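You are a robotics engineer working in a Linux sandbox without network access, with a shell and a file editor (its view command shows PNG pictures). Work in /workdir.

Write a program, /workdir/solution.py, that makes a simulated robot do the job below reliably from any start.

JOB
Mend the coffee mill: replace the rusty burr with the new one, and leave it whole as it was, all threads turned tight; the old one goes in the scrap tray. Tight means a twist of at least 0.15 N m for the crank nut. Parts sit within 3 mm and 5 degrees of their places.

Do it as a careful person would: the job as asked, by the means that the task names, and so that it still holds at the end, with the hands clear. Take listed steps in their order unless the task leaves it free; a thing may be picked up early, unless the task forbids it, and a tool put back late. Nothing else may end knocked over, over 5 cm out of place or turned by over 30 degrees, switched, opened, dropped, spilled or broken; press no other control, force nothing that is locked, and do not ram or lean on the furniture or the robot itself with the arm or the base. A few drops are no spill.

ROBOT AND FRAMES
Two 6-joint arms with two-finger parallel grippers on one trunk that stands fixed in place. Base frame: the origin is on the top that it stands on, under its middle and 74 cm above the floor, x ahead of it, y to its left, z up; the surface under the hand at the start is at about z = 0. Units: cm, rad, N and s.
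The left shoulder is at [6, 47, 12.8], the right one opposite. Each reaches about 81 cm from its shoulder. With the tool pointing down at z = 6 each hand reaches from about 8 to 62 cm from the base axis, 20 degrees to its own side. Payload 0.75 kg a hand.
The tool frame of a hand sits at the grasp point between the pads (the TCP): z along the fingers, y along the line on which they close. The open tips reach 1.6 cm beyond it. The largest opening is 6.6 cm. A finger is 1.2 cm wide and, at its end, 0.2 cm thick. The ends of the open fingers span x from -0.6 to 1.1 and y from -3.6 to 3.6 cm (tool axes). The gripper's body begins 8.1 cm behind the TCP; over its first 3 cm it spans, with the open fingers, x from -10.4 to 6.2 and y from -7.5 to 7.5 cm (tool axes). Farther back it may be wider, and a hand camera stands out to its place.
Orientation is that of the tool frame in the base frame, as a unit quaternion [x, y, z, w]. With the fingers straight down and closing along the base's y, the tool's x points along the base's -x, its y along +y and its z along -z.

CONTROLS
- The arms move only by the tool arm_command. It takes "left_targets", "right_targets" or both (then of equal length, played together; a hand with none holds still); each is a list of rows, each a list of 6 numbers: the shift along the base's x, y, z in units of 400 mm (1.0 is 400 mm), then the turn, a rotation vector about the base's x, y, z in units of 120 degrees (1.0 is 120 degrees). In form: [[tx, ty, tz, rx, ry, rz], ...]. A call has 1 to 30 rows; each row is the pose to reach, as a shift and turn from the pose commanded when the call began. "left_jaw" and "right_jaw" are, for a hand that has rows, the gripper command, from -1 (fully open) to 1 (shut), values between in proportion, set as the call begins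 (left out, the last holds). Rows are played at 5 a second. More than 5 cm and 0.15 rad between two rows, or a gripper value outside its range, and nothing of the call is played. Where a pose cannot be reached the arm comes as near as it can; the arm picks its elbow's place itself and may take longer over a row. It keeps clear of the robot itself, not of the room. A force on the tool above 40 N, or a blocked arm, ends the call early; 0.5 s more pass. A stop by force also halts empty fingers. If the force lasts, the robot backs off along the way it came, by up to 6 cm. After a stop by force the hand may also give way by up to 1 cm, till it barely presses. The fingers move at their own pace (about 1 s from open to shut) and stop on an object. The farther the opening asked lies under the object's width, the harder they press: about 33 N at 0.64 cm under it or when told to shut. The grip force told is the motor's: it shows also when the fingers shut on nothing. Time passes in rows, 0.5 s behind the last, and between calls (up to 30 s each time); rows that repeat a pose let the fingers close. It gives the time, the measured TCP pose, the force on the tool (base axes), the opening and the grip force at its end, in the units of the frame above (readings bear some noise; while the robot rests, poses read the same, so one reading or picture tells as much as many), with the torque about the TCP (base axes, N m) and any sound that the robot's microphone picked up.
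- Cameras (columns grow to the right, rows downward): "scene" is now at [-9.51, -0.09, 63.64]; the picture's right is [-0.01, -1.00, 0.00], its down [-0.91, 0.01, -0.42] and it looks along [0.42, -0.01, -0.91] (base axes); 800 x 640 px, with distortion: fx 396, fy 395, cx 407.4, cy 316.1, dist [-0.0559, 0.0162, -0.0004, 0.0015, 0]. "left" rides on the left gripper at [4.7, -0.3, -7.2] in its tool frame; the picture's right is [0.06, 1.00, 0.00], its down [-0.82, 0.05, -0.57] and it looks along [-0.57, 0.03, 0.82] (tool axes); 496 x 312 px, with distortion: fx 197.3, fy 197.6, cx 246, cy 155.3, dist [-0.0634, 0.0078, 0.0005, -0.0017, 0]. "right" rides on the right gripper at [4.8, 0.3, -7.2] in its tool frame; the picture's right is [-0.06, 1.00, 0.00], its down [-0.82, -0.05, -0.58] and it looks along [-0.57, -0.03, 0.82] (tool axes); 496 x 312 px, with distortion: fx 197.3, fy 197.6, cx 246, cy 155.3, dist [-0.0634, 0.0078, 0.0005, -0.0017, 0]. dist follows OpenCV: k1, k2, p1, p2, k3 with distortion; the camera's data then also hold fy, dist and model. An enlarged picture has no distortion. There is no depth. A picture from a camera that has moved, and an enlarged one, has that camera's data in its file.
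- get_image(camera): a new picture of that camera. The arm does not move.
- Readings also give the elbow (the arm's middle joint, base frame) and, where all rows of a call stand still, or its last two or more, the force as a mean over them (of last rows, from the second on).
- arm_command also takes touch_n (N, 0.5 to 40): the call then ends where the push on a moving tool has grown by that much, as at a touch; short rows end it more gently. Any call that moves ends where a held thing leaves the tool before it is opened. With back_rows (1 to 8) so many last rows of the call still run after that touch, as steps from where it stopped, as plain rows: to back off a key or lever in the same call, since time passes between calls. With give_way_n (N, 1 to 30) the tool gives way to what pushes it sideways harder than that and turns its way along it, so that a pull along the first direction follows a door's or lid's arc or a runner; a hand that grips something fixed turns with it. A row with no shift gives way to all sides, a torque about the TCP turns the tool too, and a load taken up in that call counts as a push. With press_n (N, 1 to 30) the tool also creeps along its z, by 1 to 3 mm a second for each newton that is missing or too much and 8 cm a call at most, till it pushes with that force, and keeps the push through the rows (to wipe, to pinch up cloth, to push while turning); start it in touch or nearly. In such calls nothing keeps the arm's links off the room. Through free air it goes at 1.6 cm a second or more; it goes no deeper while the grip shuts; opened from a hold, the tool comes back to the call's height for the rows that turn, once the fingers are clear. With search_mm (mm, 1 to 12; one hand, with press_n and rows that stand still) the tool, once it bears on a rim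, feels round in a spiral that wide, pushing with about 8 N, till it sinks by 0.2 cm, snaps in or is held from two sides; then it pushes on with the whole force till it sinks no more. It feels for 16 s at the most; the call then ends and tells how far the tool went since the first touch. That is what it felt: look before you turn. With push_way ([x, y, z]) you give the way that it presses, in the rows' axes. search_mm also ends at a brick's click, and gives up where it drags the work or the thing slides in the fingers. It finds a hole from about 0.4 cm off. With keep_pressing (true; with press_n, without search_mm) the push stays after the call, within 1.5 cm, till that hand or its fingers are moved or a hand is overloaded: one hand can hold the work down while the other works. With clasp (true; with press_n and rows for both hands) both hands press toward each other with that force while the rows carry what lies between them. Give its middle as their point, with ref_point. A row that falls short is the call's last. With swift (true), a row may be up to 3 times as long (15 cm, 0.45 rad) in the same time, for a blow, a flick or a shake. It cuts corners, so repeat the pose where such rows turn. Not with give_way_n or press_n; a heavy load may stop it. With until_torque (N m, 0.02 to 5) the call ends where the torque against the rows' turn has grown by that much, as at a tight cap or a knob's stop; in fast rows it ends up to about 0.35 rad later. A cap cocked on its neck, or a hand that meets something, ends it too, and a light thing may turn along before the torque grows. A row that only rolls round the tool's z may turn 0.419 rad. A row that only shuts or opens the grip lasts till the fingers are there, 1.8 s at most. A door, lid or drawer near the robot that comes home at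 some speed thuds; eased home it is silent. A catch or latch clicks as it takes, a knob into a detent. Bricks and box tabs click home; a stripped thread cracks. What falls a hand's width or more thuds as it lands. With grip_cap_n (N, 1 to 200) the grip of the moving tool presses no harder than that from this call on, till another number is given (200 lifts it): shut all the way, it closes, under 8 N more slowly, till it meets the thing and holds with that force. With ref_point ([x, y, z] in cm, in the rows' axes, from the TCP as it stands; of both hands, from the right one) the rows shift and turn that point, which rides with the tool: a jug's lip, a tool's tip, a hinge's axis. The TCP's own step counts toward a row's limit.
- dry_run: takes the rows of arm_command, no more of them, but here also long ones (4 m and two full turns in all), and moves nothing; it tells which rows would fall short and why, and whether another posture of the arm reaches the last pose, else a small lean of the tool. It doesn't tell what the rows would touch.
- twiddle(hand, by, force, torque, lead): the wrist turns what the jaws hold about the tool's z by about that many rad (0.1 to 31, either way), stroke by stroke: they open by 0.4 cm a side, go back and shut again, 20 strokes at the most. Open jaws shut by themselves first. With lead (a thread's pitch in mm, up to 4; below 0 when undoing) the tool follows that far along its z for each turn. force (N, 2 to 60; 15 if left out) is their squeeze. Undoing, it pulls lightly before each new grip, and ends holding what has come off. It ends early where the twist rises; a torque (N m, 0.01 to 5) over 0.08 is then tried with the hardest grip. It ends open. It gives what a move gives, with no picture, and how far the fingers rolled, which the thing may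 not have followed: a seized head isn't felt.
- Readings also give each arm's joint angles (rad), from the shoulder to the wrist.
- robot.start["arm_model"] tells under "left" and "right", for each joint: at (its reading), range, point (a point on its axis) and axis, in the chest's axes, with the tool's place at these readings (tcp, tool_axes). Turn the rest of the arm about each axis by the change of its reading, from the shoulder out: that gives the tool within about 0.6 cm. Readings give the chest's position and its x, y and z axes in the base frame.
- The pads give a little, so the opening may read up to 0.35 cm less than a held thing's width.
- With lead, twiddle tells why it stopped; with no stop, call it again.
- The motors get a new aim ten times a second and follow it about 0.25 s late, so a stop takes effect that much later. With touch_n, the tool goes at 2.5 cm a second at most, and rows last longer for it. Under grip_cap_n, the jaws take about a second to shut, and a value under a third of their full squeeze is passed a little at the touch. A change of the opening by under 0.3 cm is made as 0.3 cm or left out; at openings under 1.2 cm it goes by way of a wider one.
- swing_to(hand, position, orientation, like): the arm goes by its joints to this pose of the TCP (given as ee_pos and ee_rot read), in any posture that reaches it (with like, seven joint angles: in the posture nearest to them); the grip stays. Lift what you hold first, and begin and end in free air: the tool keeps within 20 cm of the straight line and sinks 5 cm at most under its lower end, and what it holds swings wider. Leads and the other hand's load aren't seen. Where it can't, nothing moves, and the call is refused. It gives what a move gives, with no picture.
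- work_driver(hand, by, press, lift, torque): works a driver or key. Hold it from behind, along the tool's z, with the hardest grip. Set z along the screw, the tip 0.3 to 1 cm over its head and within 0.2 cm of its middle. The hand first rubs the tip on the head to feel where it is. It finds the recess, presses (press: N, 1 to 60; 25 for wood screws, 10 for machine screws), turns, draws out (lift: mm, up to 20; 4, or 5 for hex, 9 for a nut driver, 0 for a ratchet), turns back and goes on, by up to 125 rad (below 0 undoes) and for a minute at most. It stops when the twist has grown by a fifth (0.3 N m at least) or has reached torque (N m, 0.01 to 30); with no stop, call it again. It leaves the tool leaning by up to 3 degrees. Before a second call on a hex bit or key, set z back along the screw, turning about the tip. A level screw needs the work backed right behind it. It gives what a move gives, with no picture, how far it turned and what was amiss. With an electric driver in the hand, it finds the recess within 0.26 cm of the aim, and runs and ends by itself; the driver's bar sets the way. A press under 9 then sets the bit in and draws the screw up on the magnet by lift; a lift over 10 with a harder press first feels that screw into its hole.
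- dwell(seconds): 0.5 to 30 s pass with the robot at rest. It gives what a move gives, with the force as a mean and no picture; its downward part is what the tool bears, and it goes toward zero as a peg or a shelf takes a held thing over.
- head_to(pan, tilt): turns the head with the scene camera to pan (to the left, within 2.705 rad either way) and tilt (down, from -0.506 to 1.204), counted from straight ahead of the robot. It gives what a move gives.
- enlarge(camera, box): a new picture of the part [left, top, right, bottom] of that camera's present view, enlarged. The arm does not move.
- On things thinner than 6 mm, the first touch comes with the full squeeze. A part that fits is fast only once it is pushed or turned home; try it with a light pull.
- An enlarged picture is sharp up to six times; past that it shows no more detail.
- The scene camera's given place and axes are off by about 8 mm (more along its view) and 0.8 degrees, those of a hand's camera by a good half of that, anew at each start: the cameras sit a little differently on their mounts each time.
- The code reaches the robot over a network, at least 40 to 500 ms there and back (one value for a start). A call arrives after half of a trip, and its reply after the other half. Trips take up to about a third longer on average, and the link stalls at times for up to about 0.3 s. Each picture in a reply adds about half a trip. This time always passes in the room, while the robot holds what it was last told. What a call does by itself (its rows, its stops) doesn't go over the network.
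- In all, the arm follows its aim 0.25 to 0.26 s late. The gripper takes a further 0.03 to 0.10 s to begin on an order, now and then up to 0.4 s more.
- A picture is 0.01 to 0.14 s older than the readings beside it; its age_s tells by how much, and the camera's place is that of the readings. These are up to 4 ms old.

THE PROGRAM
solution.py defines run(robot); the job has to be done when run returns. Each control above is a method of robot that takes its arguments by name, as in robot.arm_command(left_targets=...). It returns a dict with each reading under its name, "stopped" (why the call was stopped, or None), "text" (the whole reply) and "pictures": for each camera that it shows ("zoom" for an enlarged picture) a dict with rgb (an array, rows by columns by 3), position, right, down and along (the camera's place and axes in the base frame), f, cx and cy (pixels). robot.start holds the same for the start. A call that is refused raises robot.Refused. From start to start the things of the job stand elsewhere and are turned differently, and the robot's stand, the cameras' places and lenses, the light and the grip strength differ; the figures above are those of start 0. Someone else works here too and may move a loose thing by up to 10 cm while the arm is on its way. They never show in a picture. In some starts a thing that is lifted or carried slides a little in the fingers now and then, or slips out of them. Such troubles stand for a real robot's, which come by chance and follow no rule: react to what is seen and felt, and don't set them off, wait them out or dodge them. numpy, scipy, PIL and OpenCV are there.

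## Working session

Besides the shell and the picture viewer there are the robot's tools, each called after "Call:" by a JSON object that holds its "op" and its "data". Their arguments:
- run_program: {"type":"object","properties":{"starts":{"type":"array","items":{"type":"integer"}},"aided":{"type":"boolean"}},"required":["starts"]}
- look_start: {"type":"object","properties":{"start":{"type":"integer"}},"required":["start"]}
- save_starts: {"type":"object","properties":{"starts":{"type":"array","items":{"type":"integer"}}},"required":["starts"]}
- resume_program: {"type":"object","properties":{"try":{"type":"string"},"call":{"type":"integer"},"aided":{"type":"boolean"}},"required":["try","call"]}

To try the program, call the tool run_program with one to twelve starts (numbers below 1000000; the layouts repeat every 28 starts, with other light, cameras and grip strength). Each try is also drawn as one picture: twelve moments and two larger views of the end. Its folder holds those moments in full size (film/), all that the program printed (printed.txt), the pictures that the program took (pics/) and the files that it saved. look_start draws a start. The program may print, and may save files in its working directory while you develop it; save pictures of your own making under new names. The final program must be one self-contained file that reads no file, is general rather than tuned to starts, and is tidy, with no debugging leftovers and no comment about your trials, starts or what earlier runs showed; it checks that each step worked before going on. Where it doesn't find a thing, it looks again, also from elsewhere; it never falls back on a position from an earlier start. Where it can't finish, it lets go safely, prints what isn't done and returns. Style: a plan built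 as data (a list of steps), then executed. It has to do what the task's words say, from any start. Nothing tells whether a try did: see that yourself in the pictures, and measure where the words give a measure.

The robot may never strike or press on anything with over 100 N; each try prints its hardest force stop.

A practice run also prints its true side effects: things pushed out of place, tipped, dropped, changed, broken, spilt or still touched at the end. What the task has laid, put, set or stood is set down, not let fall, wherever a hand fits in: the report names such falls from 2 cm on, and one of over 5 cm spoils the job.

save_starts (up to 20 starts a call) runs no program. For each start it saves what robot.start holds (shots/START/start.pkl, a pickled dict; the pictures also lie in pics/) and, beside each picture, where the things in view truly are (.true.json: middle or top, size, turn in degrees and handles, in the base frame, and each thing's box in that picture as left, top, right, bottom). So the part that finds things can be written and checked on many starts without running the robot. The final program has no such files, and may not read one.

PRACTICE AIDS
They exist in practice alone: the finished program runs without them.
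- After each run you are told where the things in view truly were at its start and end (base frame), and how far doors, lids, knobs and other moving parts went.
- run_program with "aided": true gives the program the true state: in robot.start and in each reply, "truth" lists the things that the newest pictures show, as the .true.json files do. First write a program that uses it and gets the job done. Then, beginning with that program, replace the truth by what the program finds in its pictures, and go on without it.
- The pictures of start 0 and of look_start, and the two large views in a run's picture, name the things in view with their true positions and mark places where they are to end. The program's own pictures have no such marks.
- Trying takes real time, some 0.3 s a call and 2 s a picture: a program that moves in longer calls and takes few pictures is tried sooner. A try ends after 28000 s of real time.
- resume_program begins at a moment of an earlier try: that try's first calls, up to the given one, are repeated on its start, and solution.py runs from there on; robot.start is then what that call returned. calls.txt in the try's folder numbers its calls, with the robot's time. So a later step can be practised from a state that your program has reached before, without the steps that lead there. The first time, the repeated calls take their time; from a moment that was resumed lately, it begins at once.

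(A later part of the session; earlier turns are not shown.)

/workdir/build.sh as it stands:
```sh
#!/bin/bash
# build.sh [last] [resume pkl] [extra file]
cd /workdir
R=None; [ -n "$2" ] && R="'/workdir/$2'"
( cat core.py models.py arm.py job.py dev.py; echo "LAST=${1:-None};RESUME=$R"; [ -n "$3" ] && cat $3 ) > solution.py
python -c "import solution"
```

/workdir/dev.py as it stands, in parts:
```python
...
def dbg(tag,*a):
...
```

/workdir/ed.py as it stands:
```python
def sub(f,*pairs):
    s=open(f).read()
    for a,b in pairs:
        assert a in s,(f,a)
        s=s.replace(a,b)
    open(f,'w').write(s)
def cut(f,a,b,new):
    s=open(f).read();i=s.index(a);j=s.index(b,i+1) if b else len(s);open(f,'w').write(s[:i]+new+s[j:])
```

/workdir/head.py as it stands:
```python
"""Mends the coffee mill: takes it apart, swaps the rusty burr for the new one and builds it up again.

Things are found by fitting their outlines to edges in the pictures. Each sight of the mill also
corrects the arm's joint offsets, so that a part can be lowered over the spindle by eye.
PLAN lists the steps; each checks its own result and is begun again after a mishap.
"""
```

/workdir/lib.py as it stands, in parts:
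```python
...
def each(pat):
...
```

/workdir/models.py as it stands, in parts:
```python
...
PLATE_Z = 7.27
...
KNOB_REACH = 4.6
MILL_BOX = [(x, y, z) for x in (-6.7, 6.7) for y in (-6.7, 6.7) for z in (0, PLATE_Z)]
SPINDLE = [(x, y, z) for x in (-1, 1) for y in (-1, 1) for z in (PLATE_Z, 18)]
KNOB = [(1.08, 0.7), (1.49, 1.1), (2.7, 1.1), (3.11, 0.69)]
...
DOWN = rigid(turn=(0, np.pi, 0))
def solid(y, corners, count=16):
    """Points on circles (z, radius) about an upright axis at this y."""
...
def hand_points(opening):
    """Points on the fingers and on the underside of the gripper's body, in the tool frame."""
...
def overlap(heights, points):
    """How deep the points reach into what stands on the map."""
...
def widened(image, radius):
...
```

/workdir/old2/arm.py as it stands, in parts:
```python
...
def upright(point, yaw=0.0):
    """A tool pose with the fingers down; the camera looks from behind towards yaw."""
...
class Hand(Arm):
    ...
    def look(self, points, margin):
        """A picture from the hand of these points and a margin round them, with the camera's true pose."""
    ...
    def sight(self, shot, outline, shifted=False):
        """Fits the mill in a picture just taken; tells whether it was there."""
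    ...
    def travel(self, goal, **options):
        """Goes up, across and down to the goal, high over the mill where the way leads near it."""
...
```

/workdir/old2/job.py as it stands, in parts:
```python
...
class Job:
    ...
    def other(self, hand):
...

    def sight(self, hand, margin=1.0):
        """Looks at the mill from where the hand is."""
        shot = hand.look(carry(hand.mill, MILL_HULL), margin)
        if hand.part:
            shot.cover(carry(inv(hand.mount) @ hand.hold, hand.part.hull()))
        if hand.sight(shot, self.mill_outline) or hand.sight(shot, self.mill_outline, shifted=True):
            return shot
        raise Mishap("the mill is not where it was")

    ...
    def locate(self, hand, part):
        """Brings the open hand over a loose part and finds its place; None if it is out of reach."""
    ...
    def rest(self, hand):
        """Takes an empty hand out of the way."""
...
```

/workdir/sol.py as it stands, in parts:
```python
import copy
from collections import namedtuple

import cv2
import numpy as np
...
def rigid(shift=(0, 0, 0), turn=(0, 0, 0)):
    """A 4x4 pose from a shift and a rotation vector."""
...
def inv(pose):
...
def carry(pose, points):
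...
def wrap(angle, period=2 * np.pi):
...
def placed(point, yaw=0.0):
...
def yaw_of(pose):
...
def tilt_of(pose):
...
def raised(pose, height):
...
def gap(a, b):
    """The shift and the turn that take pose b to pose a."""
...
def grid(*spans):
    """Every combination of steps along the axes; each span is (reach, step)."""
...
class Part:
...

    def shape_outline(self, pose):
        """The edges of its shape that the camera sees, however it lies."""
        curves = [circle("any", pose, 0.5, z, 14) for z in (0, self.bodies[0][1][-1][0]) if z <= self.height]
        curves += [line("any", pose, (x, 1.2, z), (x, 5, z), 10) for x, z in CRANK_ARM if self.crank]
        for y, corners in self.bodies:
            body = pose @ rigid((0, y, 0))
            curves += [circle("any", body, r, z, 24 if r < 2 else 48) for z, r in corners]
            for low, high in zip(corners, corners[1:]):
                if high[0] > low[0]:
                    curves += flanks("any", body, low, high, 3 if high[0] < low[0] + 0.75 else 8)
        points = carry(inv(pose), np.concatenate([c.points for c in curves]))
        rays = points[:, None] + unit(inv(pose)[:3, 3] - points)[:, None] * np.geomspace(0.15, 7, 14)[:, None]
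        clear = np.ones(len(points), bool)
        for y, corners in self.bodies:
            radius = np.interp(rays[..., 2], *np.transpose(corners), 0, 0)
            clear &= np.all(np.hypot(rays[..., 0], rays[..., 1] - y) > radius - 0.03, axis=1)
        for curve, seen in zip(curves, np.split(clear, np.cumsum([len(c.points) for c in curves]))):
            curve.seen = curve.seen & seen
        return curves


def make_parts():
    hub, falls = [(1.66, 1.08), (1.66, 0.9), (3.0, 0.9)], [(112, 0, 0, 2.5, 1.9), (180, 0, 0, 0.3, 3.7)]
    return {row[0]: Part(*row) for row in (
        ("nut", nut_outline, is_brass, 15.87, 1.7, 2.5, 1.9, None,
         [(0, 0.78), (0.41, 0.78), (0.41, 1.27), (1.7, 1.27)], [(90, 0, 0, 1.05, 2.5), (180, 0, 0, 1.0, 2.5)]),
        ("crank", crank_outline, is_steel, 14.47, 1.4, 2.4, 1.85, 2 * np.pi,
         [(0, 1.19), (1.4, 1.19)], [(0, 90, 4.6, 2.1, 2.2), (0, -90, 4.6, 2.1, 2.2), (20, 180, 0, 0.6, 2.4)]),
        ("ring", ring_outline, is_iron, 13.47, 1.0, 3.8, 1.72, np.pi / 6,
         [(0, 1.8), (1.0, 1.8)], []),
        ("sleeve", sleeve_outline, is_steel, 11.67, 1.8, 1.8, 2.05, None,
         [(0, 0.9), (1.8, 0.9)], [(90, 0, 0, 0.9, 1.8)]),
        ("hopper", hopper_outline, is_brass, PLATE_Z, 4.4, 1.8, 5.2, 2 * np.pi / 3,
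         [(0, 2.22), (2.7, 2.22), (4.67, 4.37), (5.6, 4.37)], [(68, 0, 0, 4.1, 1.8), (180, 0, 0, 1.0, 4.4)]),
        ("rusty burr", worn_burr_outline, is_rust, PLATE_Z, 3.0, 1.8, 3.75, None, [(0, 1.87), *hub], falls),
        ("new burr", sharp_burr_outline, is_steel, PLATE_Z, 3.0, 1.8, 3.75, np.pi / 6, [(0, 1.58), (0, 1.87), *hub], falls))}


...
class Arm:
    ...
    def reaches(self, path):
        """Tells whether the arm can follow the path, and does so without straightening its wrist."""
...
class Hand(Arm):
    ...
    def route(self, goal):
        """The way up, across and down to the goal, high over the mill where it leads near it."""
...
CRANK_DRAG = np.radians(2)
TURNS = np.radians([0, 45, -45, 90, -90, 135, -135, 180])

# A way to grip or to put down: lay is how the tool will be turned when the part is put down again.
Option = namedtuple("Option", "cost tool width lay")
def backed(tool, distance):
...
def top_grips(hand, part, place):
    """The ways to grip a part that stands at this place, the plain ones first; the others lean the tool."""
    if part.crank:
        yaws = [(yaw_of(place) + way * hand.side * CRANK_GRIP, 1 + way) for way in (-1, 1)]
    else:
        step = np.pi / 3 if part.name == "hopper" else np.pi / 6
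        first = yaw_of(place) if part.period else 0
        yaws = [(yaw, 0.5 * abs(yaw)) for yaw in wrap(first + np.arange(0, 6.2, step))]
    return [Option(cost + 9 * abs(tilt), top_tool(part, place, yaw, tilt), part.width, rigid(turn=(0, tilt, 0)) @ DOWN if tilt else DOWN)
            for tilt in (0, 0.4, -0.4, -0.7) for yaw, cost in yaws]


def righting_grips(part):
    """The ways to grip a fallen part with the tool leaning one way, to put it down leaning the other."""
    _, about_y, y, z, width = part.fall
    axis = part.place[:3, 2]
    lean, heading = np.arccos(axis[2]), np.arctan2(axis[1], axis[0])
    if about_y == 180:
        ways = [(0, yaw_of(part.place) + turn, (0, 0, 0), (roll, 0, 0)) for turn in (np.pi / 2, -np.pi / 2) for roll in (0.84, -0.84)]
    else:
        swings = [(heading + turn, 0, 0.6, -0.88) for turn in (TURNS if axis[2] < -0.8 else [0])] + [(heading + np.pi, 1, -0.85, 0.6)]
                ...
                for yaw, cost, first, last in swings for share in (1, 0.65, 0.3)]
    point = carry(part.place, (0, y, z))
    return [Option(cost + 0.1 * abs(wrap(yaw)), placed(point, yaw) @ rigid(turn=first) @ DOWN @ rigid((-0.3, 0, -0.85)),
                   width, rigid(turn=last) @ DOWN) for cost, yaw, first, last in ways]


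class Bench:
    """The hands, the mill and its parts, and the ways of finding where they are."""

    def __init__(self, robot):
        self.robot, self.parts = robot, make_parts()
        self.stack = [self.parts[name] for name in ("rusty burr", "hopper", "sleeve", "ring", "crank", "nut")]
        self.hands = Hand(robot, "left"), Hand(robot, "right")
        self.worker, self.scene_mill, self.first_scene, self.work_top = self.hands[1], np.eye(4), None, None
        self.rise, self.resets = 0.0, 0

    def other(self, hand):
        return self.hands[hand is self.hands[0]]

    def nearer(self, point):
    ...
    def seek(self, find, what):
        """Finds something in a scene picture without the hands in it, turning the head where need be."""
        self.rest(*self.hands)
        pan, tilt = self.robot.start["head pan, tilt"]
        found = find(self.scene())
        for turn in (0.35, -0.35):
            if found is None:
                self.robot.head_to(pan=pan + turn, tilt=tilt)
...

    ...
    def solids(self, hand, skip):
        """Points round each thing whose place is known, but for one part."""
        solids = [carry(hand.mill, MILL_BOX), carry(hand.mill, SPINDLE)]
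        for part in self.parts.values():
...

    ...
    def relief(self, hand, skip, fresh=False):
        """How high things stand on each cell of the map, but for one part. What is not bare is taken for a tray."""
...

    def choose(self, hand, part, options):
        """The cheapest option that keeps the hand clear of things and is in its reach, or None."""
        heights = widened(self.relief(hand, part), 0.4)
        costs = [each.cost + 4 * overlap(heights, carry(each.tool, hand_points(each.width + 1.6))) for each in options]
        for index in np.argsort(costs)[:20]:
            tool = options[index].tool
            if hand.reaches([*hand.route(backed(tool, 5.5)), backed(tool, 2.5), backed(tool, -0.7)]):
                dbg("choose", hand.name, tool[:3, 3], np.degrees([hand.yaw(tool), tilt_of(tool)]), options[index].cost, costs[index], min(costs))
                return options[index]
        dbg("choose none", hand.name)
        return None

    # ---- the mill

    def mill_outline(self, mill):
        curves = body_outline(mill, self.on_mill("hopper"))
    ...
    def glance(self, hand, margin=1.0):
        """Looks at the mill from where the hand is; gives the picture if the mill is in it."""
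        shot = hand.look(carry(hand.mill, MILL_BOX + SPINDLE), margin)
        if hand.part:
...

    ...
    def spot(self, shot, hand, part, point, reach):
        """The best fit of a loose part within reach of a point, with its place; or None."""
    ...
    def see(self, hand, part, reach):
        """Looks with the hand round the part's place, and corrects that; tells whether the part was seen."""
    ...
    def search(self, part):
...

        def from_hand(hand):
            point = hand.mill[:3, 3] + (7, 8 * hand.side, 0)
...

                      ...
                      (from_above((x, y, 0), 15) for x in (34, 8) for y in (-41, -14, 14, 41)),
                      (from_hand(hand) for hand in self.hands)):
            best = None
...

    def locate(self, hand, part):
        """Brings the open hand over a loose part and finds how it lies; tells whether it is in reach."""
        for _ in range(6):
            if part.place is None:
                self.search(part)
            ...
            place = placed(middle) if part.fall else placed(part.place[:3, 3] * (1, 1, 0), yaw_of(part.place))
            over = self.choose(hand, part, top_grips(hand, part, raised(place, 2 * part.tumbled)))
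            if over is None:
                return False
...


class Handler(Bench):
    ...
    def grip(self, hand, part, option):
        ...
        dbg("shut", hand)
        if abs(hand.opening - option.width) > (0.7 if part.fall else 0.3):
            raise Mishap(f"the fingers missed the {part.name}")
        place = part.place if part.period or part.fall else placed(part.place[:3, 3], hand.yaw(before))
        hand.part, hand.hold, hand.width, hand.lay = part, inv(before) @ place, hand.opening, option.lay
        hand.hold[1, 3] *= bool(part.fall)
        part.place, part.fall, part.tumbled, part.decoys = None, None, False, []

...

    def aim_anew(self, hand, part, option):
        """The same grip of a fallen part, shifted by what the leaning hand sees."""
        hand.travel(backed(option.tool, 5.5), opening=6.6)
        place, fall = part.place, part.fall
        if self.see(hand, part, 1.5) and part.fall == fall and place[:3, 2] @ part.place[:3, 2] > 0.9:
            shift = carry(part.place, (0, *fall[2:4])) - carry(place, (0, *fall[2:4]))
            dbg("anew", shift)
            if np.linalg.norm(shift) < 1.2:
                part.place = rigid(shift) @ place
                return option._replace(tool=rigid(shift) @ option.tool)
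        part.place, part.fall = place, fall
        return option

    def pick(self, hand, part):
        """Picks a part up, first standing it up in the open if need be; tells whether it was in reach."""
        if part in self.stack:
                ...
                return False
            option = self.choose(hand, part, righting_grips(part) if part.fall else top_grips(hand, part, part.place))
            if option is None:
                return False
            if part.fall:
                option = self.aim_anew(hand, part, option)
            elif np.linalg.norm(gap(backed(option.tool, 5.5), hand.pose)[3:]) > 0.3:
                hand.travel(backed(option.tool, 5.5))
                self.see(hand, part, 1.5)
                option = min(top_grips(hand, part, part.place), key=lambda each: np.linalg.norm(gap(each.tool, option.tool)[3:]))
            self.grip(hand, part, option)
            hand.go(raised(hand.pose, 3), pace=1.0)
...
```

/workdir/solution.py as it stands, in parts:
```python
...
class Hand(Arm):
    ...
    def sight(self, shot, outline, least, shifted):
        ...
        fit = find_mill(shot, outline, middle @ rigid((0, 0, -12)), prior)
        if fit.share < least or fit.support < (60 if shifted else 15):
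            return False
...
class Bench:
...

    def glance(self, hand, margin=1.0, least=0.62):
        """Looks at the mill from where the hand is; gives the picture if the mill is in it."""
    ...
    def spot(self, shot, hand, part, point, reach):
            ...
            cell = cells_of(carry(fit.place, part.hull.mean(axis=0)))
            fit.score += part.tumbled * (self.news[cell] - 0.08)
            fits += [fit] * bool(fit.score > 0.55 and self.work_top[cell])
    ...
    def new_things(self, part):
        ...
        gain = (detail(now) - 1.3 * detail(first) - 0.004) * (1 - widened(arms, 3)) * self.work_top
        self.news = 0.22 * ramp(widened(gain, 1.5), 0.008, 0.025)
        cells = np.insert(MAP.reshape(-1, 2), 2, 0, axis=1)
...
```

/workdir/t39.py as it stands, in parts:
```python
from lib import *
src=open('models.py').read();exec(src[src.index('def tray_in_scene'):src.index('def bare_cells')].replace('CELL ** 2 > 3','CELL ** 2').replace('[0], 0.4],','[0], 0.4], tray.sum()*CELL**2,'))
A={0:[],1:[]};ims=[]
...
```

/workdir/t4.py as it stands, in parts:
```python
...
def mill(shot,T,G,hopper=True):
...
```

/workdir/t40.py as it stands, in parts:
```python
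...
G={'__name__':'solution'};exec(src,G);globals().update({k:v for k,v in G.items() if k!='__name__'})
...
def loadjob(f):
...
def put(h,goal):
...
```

View /workdir/v/a.png

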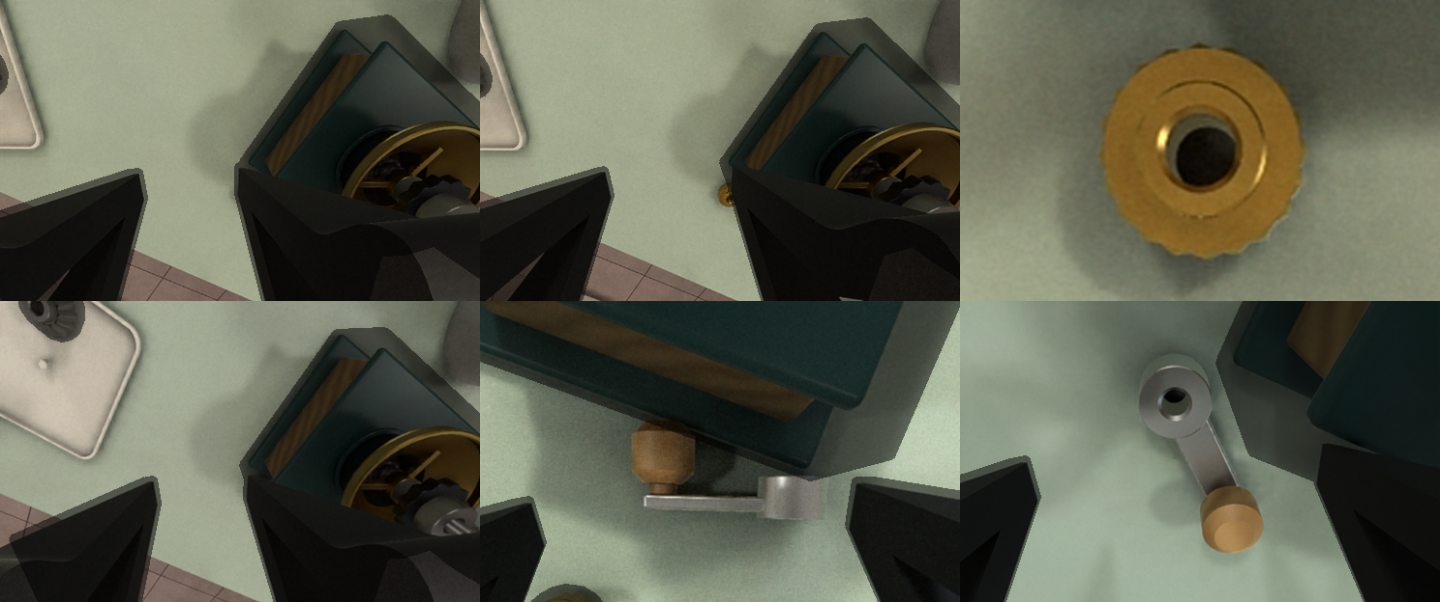

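```bash
cd /workdir && python - <<'E'
from ed import sub,cut
sub('models.py',('''MILL_BOX = [(x, y, z) for x in (-6.7, 6.7) for y in (-6.7, 6.7) for z in (0, PLATE_Z)]
''','''MILL_FOOT = [(x, y, z) for x in (-6.7, 6.7) for y in (-6.7, 6.7) for z in (0, 1)]
MILL_BODY = [(x, y, z) for x in (-6.1, 6.1) for y in (-6.1, 6.1) for z in (0, PLATE_Z)]
'''))
sub('arm.py',('''        if fit.share < least or fit.support < (60 if shifted else 15):''','''        if fit.share < least or fit.support < (60 if shifted and np.linalg.norm(fit.nudge[:2]) > 0.3 else 15):'''))
sub('job.py',('''[carry(hand.mill, MILL_BOX), carry(hand.mill, SPINDLE)]''','''[carry(hand.mill, points) for points in (MILL_FOOT, MILL_BODY, SPINDLE)]'''),
('''MILL_BOX + SPINDLE), margin)''','''MILL_FOOT + MILL_BODY + SPINDLE), margin)'''),
('''margin=1.0, least''','''margin=1.2, least'''),('''def sight(self, hand, margin=1.0)''','''def sight(self, hand, margin=1.2)'''),
('''TURNS = np.radians([0, 45, -45, 90, -90, 135, -135, 180])
''','''TURNS = np.radians([0, 45, -45, 90, -90, 135, -135, 180])
LEANS = (0, 0.4, -0.4, -0.7)
'''),
('''for tilt in (0, 0.4, -0.4, -0.7) for yaw''','''for tilt in LEANS for yaw'''),
('''    point = carry(part.place, (0, y, z))
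    return [Option(cost + 0.1 * abs(wrap(yaw)), placed(point, yaw) @ rigid(turn=first) @ DOWN @ rigid((-0.3, 0, -0.85)),
                   width, rigid(turn=last) @ DOWN) for cost, yaw, first, last in ways]
''','''    point = carry(part.place, (0, y, z))
    return [Option(cost + 0.1 * abs(wrap(yaw)), leaning_tool(part, placed(point, yaw), first, width), width, rigid(turn=last) @ DOWN)
            for cost, yaw, first, last in ways]


def shifting_grips(part):
    """The ways to grip a part that lies in a tight place, only to carry it into the open as it lies."""
    y, corners = part.bodies[-1]
    body = carry(part.place, solid(y, [(z, radius) for z, radius in corners if radius < 2.3]))
    heading, options = np.arctan2(part.place[1, 2], part.place[0, 2]) * (tilt_of(part.place) > 0.5), []
    for turn in TURNS:
        frame = placed(body.mean(axis=0), heading + turn)
        across = carry(inv(frame), body)[:, 1]
        frame, width = frame @ rigid((0, (across.min() + across.max()) / 2, 0)), np.ptp(across)
        options += [Option(5 + 2 * abs(tilt) + 0.5 * width, leaning_tool(part, frame, (0, tilt, 0), width), width, rigid(turn=(0, tilt, 0)) @ DOWN)
                    for tilt in LEANS]
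    return options
'''),
('''def righting_grips(part):''','''def leaning_tool(part, frame, lean, width):
    """The tool's pose with the pads round the frame's origin, and the tips clear of what the part lies on."""
    tool = frame @ rigid(turn=lean) @ DOWN @ rigid((-0.3, 0, -0.85))
    floor = max(carry(part.place, part.hull)[:, 2].min(), 0)
    return raised(tool, max(floor + 0.1 - carry(tool, [(0.3, y, 1.6) for y in (-width / 2 - 0.8, width / 2 + 0.8)])[:, 2].min(), 0))


def righting_grips(part):'''),
('''righting_grips(part) if part.fall else top_grips(hand, part, part.place))''','''(righting_grips(part) if part.fall else top_grips(hand, part, part.place)) + shifting_grips(part))'''),
('''                hand.travel(backed(option.tool, 5.5))
                self.see(hand, part, 1.5)
                option = min(top_grips(hand, part, part.place), key=lambda each: np.linalg.norm(gap(each.tool, option.tool)[3:]))
''',''''''),
('''            if part.fall:
                option = self.aim_anew(hand, part, option)
            elif np.linalg.norm(gap(backed(option.tool, 5.5), hand.pose)[3:]) > 0.3:
''','''            if part.fall or np.linalg.norm(gap(backed(option.tool, 5.5), hand.pose)[3:]) > 0.3:
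                option = self.aim_anew(hand, part, option)
'''),
('''part.tumbled * (self.news[cell] - 0.08)''','''part.tumbled * (self.news[cell] - 0.15)'''),('''self.news = 0.22 *''','''self.news = 0.29 *'''),
('''            over = self.choose(hand, part, top_grips(hand, part, raised(place, 2 * part.tumbled)))
''','''            options = top_grips(hand, part, raised(place, 2 * part.tumbled))
            over = self.choose(hand, part, options + [each._replace(cost=each.cost + 9, tool=raised(each.tool, 5)) for each in options])
'''),
('''        for _ in range(6):
            if not self.locate(hand, part):''','''        for _ in range(8):
            if not self.locate(hand, part):'''),
('''        if abs(hand.opening - option.width) > (0.7 if part.fall else 0.3):''','''        if abs(hand.opening - option.width) > (0.3 if option.lay is DOWN else 0.4 * option.width):'''),
('''        place = part.place if part.period or part.fall else placed(part.place[:3, 3], hand.yaw(before))
''','''        place = part.place if part.period or part.fall else placed(part.place[:3, 3], hand.yaw(before))
'''),
('''        hand.hold[1, 3] *= bool(part.fall)
''','''        hand.hold[1, 3] *= option.lay is not DOWN
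'''))
cut('job.py','    def choose(self','    # ---- the mill','''    def choose(self, hand, part, options):
        """The cheapest option that keeps the hand clear of things and is in its reach, or None."""
        heights = widened(self.relief(hand, part), 0.4)
        points = np.array([carry(each.tool, hand_points(min(each.width + 1.6, 6.6))) for each in options])
        costs = [each.cost for each in options] + 4 * overlap(heights, points)
        clear = overlap(heights * (heights > 5), points) < 1.5
        for index in [i for i in np.argsort(costs) if clear[i]][:24]:
            tool = options[index].tool
            if hand.reaches([*hand.route(backed(tool, 5.5)), backed(tool, 2.5), backed(tool, -0.7)]):
                dbg("choose", hand.name, tool[:3, 3], np.degrees([hand.yaw(tool), tilt_of(tool)]), options[index].cost, costs[index], min(costs))
                return options[index]
        dbg("choose none", hand.name, clear.sum())
        return None

''')
cut('job.py','        def from_hand(hand):','        self.rest(*self.hands)\n        best','''        def from_hand(hand, x, yaw):
            tool = hand.mill @ upright((x, 10 * hand.side, 21), yaw)
            point = carry(tool, (-5, 0, 21))
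            self.rest(self.other(hand))
            hand.travel(tool, opening=6.6)
            return self.spot(hand.look(np.array([point]), 15), hand, part, point, 13)

''')
sub('job.py',('''(from_hand(hand) for hand in self.hands)):''','''(from_hand(hand, x, -hand.side * yaw) for hand in self.hands for x, yaw in ((9.5, 1.57), (3, 0)))):'''))
cut('job.py','    def aim_anew(self','    def pick(self','''    def aim_anew(self, hand, part, option):
        """The same grip, shifted by what the hand sees once it leans and points that way."""
        hand.travel(backed(option.tool, 5.5), opening=6.6)
        place, fall, point = part.place, part.fall, carry(option.tool, (0.3, 0, 0.85))
        if self.see(hand, part, 1.5) and part.fall == fall and place[:3, 2] @ part.place[:3, 2] > 0.9:
            held = carry(inv(place), point) * (part.crank, part.crank, 1)
            shift = (carry(part.place, held) - carry(place, held)) * (1, 1, fall is None)
            dbg("anew", shift)
            if np.linalg.norm(shift) < 1.2:
                part.place = rigid(shift) @ place
                return option._replace(tool=rigid(shift) @ option.tool)
        part.place, part.fall = place, fall
        return option

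''')
E
grep -n "MILL_BOX" *.py | grep -v "^sol\|^good\|^t[0-9]"; sed -n '/def pick/,/def take/p' job.py
```

```text
    def pick(self, hand, part):
        """Picks a part up, first standing it up in the open if need be; tells whether it was in reach."""
        if part in self.stack:
            if hand is not self.worker and hand.ceiling(hand.mill) < 24.5:
                return False
            self.take_off(hand, part)
            return True
        for _ in range(8):
            if not self.locate(hand, part):
                return False
            option = self.choose(hand, part, (righting_grips(part) if part.fall else top_grips(hand, part, part.place)) + shifting_grips(part))
            if option is None:
                return False
            if part.fall or np.linalg.norm(gap(backed(option.tool, 5.5), hand.pose)[3:]) > 0.3:
                option = self.aim_anew(hand, part, option)
            self.grip(hand, part, option)
            hand.go(raised(hand.pose, 3), pace=1.0)
            if self.check_hold(hand):
                return True
            self.put_aside(hand)
        raise Mishap(f"the {part.name} does not come to sit well in the fingers")

    def take(self, hand, part):
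```

```bash
cd /workdir && python - <<'E'
from ed import sub,cut
sub('models.py',('''        clear = np.ones(len(points), bool)
        for y, corners in self.bodies:
            radius = np.interp(rays[..., 2], *np.transpose(corners), 0, 0)
            clear &= np.all(np.hypot(rays[..., 0], rays[..., 1] - y) > radius - 0.03, axis=1)
''','''        clear = ~self.contains(rays).any(axis=1)
'''),
('''    def shape_outline(self, pose):''','''    def contains(self, points):
        """Which of these points, given in its own frame, lie inside it."""
        x, y, z = np.moveaxis(points, -1, 0)
        inside = self.crank & (np.abs(x) < 0.59) & (np.abs(y - 2.6) < 2.6) & (np.abs(z - 0.43) < 0.2)
        for middle, corners in self.bodies:
            inside |= np.hypot(x, y - middle) < np.interp(z, *np.transpose(corners), 0, 0) - 0.03
        return inside

    def shape_outline(self, pose):'''))
cut('job.py','def shifting_grips(part):','class Bench:','''def shifting_grips(part):
    """The ways to grip a part that lies in a tight place, only to carry it into the open as it lies."""
    heading, options = yaw_of(part.place) + np.pi / 2 * (part.fall is not None and not part.crank), []
    for (y, corners), turn, tilt in product(part.bodies, TURNS, LEANS):
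        body = carry(part.place, solid(y, [(z, radius) for z, radius in corners if radius < 2.3]))
        frame = placed(body.mean(axis=0), heading + turn)
        across = carry(inv(frame), body)[:, 1]
        width = np.ptp(across)
        tool = leaning_tool(part, frame @ rigid((0, across.min() + width / 2, 0)), (0, tilt, 0), width)
        fingers = grid((0.6, 0.6), (0.6, 0.2), (2.5, 0.5))[:, None] + [(0.3, side * (width / 2 + 1), -0.9) for side in (-1, 1)]
        if not part.contains(carry(inv(part.place) @ tool, fingers)).any():
            options.append(Option(5 + 2 * abs(tilt) + 0.5 * width, tool, width, rigid(turn=(0, tilt, 0)) @ DOWN))
    return options


''')
sub('job.py',('''    heading, options = yaw_of(part.place) + np.pi / 2 * (part.fall is not None and not part.crank), []
''','''    axis, options = part.place[:2, 2], []
    heading = np.arctan2(axis[1], axis[0]) if tilt_of(part.place) > 0.5 else 0
'''),
('''        points = np.array([carry(each.tool, hand_points(min(each.width + 1.6, 6.6))) for each in options])
        costs = [each.cost for each in options] + 4 * overlap(heights, points)
        clear = overlap(heights * (heights > 5), points) < 1.5
''','''        points = np.array([[carry(backed(each.tool, back), hand_points(min(each.width + 1.6, 6.6))) for each in options] for back in (0, 3)])
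        costs = [each.cost for each in options] + 4 * overlap(heights, points[0])
        clear = overlap(heights * (heights > 5), points).max(axis=0) < 1.5
'''))
sub('core.py',('from collections import namedtuple\n','from collections import namedtuple\nfrom itertools import product\n'))
E
./build.sh 16 && cp solution.py sol.py && cat > t44.py <<'E'
from t40 import *
import glob,collections
G['dbg']=lambda *a:None
job=loadjob('runs/034_start56/s3.pkl');h=job.hands[1];rng=np.random.default_rng(0)
put(h,upright((24,-25,20)))
for name in ('nut','crank','ring','sleeve','hopper','new burr'):
    part=job.parts[name];job.stack=[job.parts[n] for n in ('rusty burr','hopper','sleeve','ring','crank') if n!=name]
    for fall in [None]+part.falls:
        C=collections.Counter()
        for k in range(14):
            rest=np.eye(4) if fall is None else rigid(turn=(np.radians(fall[0]),0,0))@rigid(turn=(0,np.radians(fall[1]),0))
            P=placed((0,0,0),rng.uniform(0,6.28))@rest;H=carry(P,part.hull);P=rigid(-np.r_[H.mean(0)[:2],H[:,2].min()])@P;H=carry(P,part.hull)
            side=rng.choice([0,-1]);R=placed((0,0,0),side*np.pi/2)
            P=h.mill@R@rigid((6.65-H[:,0].min()+rng.uniform(0,2.5),rng.uniform(-7,7),0))@P
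            part.place,part.fall=P,fall
            o=job.choose(h,part,(righting_grips(part) if fall else top_grips(h,part,P))+shifting_grips(part))
            C['none' if o is None else 'shift' if o.cost>=5.5 and any(np.allclose(o.tool,s.tool) for s in shifting_grips(part)) else 'direct']+=1
        print(name,fall and fall[:2],dict(C));part.place=part.fall=None
E
time python t44.py
```

```text
nut None {'direct': 14}
nut (90, 0) {'shift': 12, 'direct': 2}
nut (180, 0) {'direct': 13, 'shift': 1}
crank None {'direct': 11, 'shift': 3}
crank (0, 90) {'direct': 6, 'shift': 8}
crank (0, -90) {'direct': 8, 'shift': 6}
crank (20, 180) {'direct': 5, 'shift': 8, 'none': 1}
ring None {'shift': 1, 'direct': 13}
sleeve None {'direct': 14}
sleeve (90, 0) {'direct': 8, 'shift': 6}
hopper None {'direct': 14}
hopper (68, 0) {'shift': 1, 'direct': 13}
hopper (180, 0) {'direct': 14}
new burr None {'direct': 14}
new burr (112, 0) {'shift': 9, 'direct': 5}
new burr (180, 0) {'direct': 14}
real	0m25.261s
user	0m22.600s
sys	0m0.905s
```

```bash
cd /workdir && ls -la && wc -l core.py models.py arm.py job.py dev.py head.py x4.py && cat build.sh && cat final.py && cat x4.py
```

```text
total 708
drwxr-xr-x   9 agent agent  4096 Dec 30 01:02 .
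drwxr-xr-x  22 root  root   4096 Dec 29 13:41 ..
-rw-r--r--   1 agent agent 12708 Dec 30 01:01 arm.py
-rwxr-xr-x   1 agent agent   255 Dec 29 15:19 build.sh
-rw-r--r--   1 agent agent  4821 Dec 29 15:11 cal1.pkl
-rw-r--r--   1 agent agent 13687 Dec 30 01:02 core.py
-rw-r--r--   1 agent agent  2893 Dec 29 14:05 dbg.py
-rw-r--r--   1 agent agent  5415 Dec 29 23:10 dev.py
-rw-r--r--   1 agent agent  2147 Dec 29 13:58 dev0.py
-rw-r--r--   1 agent agent  5072 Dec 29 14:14 dev1.py
-rw-r--r--   1 agent agent  4975 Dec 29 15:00 dev2.py
-rw-r--r--   1 agent agent   263 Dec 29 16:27 ed.py
-rw-r--r--   1 agent agent   187 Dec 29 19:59 final.py
-rw-r--r--   1 agent agent 85703 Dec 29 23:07 good_033.py
-rw-r--r--   1 agent agent   378 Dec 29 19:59 head.py
-rw-r--r--   1 agent agent 38452 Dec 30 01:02 job.py
-rw-r--r--   1 agent agent   809 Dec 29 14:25 kin.py
-rw-r--r--   1 agent agent 19553 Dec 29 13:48 layouts.txt
-rwxr-xr-x   1 agent agent   227 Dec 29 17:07 lg.sh
-rw-r--r--   1 agent agent  2861 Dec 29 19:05 lib.py
-rwxr-xr-x   1 agent agent   242 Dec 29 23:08 lq.sh
-rw-r--r--   1 agent agent 24269 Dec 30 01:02 models.py
-rw-r--r--   1 agent agent   807 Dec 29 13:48 mont.py
drwxr-xr-x   2 agent agent  4096 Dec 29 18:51 old
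drwxr-xr-x   2 agent agent  4096 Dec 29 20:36 old2
drwxr-xr-x   2 agent agent  4096 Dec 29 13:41 pics
-rw-r--r--   1 agent agent   495 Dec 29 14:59 pm.py
-rw-r--r--   1 agent agent  1029 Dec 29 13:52 rect.py
drwxr-xr-x 100 agent agent  4096 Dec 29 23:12 runs
drwxr-xr-x  30 agent agent  4096 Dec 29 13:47 shots
-rw-r--r--   1 agent agent 94551 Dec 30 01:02 sol.py
-rw-r--r--   1 agent agent 94551 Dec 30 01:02 solution.py
drwxr-xr-x   3 agent agent  4096 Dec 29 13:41 start0
-rw-r--r--   1 agent agent  1020 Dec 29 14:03 t1.py
-rw-r--r--   1 agent agent  4421 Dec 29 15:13 t10.py
-rw-r--r--   1 agent agent  1488 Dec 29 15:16 t11.py
-rw-r--r--   1 agent agent   640 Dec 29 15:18 t12.py
-rw-r--r--   1 agent agent   669 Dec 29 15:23 t13.py
-rw-r--r--   1 agent agent   532 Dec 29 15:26 t14.py
-rw-r--r--   1 agent agent   260 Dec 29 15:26 t15.py
-rw-r--r--   1 agent agent  2078 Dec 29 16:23 t16.py
-rw-r--r--   1 agent agent   351 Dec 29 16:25 t17.py
-rw-r--r--   1 agent agent  1791 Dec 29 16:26 t18.py
-rw-r--r--   1 agent agent   928 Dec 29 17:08 t19.py
-rw-r--r--   1 agent agent  2337 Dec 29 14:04 t2.py
-rw-r--r--   1 agent agent   849 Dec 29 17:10 t20.py
-rw-r--r--   1 agent agent   524 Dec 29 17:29 t21.py
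-rw-r--r--   1 agent agent   878 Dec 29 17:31 t22.py
-rw-r--r--   1 agent agent   730 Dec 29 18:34 t23.py
-rw-r--r--   1 agent agent   786 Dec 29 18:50 t24.py
-rw-r--r--   1 agent agent  1447 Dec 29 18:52 t25.py
-rw-r--r--   1 agent agent  1021 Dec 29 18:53 t26.py
-rw-r--r--   1 agent agent  2697 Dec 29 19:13 t27.py
-rw-r--r--   1 agent agent   363 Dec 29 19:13 t28.py
-rw-r--r--   1 agent agent   988 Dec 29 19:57 t29.py
-rw-r--r--   1 agent agent   325 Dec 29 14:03 t3.py
-rw-r--r--   1 agent agent   136 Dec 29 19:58 t30.py
-rw-r--r--   1 agent agent   783 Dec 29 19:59 t31.py
-rw-r--r--   1 agent agent   492 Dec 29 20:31 t32.py
-rw-r--r--   1 agent agent  1942 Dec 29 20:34 t33.py
-rw-r--r--   1 agent agent  1675 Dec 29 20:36 t34.py
-rw-r--r--   1 agent agent  1093 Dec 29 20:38 t35.py
-rw-r--r--   1 agent agent  1465 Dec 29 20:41 t36.py
-rw-r--r--   1 agent agent  1600 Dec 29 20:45 t37.py
-rw-r--r--   1 agent agent  1537 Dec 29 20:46 t38.py
-rw-r--r--   1 agent agent   869 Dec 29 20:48 t39.py
-rw-r--r--   1 agent agent  2429 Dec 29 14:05 t4.py
-rw-r--r--   1 agent agent  1041 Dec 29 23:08 t40.py
-rw-r--r--   1 agent agent   975 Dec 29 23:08 t41.py
-rw-r--r--   1 agent agent   480 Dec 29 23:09 t42.py
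-rw-r--r--   1 agent agent   536 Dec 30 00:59 t43.py
-rw-r--r--   1 agent agent  1248 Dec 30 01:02 t44.py
-rw-r--r--   1 agent agent  1232 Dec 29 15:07 t5.py
-rw-r--r--   1 agent agent  1111 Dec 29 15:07 t6.py
-rw-r--r--   1 agent agent   283 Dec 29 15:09 t7.py
-rw-r--r--   1 agent agent   207 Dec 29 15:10 t8.py
-rw-r--r--   1 agent agent  1301 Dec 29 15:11 t9.py
drwxr-xr-x   2 agent agent  4096 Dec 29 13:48 v
-rw-r--r--   1 agent agent   760 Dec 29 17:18 x1.py
-rw-r--r--   1 agent agent  2200 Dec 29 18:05 x2.py
-rw-r--r--   1 agent agent  1203 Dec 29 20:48 x3.py
-rw-r--r--   1 agent agent   835 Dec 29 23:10 x4.py
  334 core.py
  466 models.py
  256 arm.py
  789 job.py
   82 dev.py
    6 head.py
   17 x4.py
 1950 total
#!/bin/bash
# build.sh [last] [resume pkl] [extra file]
cd /workdir
R=None; [ -n "$2" ] && R="'/workdir/$2'"
( cat core.py models.py arm.py job.py dev.py; echo "LAST=${1:-None};RESUME=$R"; [ -n "$3" ] && cat $3 ) > solution.py
python -c "import solution"
import re
s=''.join(open(f).read() for f in ('head.py','core.py','models.py','arm.py','job.py'))
s=re.sub(r'(?m)^ *dbg\(.*\n','',s)
assert 'dbg' not in s
open('solution.py','w').write(s)

DROPS={};RNG=[None]
_follow=Arm.follow
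def travel(s,goal,**o):
    path=s.route(goal);part=s.part
    if RNG[0] is None: RNG[0]=np.random.default_rng(int(abs(s.robot.start['left_ee_pos'][0])*1e4))
    rng=RNG[0]
    if part and s.lay is DOWN and len(path)>5 and part.name in WHICH and part.name not in DROPS and rng.random()<.6:
        mid=[i for i,p in enumerate(path) if np.linalg.norm(p[:2,3]-s.mill[:2,3])>NEAR and i<len(path)-2]
        if mid:
            k=int(rng.choice(mid));DROPS[part.name]=1
            if k: s.follow(path[:k],rest=False)
            s.follow(path[k:k+2],rest=False,opening=min(s.width+1.2,6.6));s.jaws(0)
            log('DROPPED',part.name,path[k][:3,3]);raise Mishap('test drop')
    s.follow(path,**o)
Hand.travel=travel
WHICH=('nut','crank','ring','sleeve','hopper','rusty burr','new burr');NEAR=8
```

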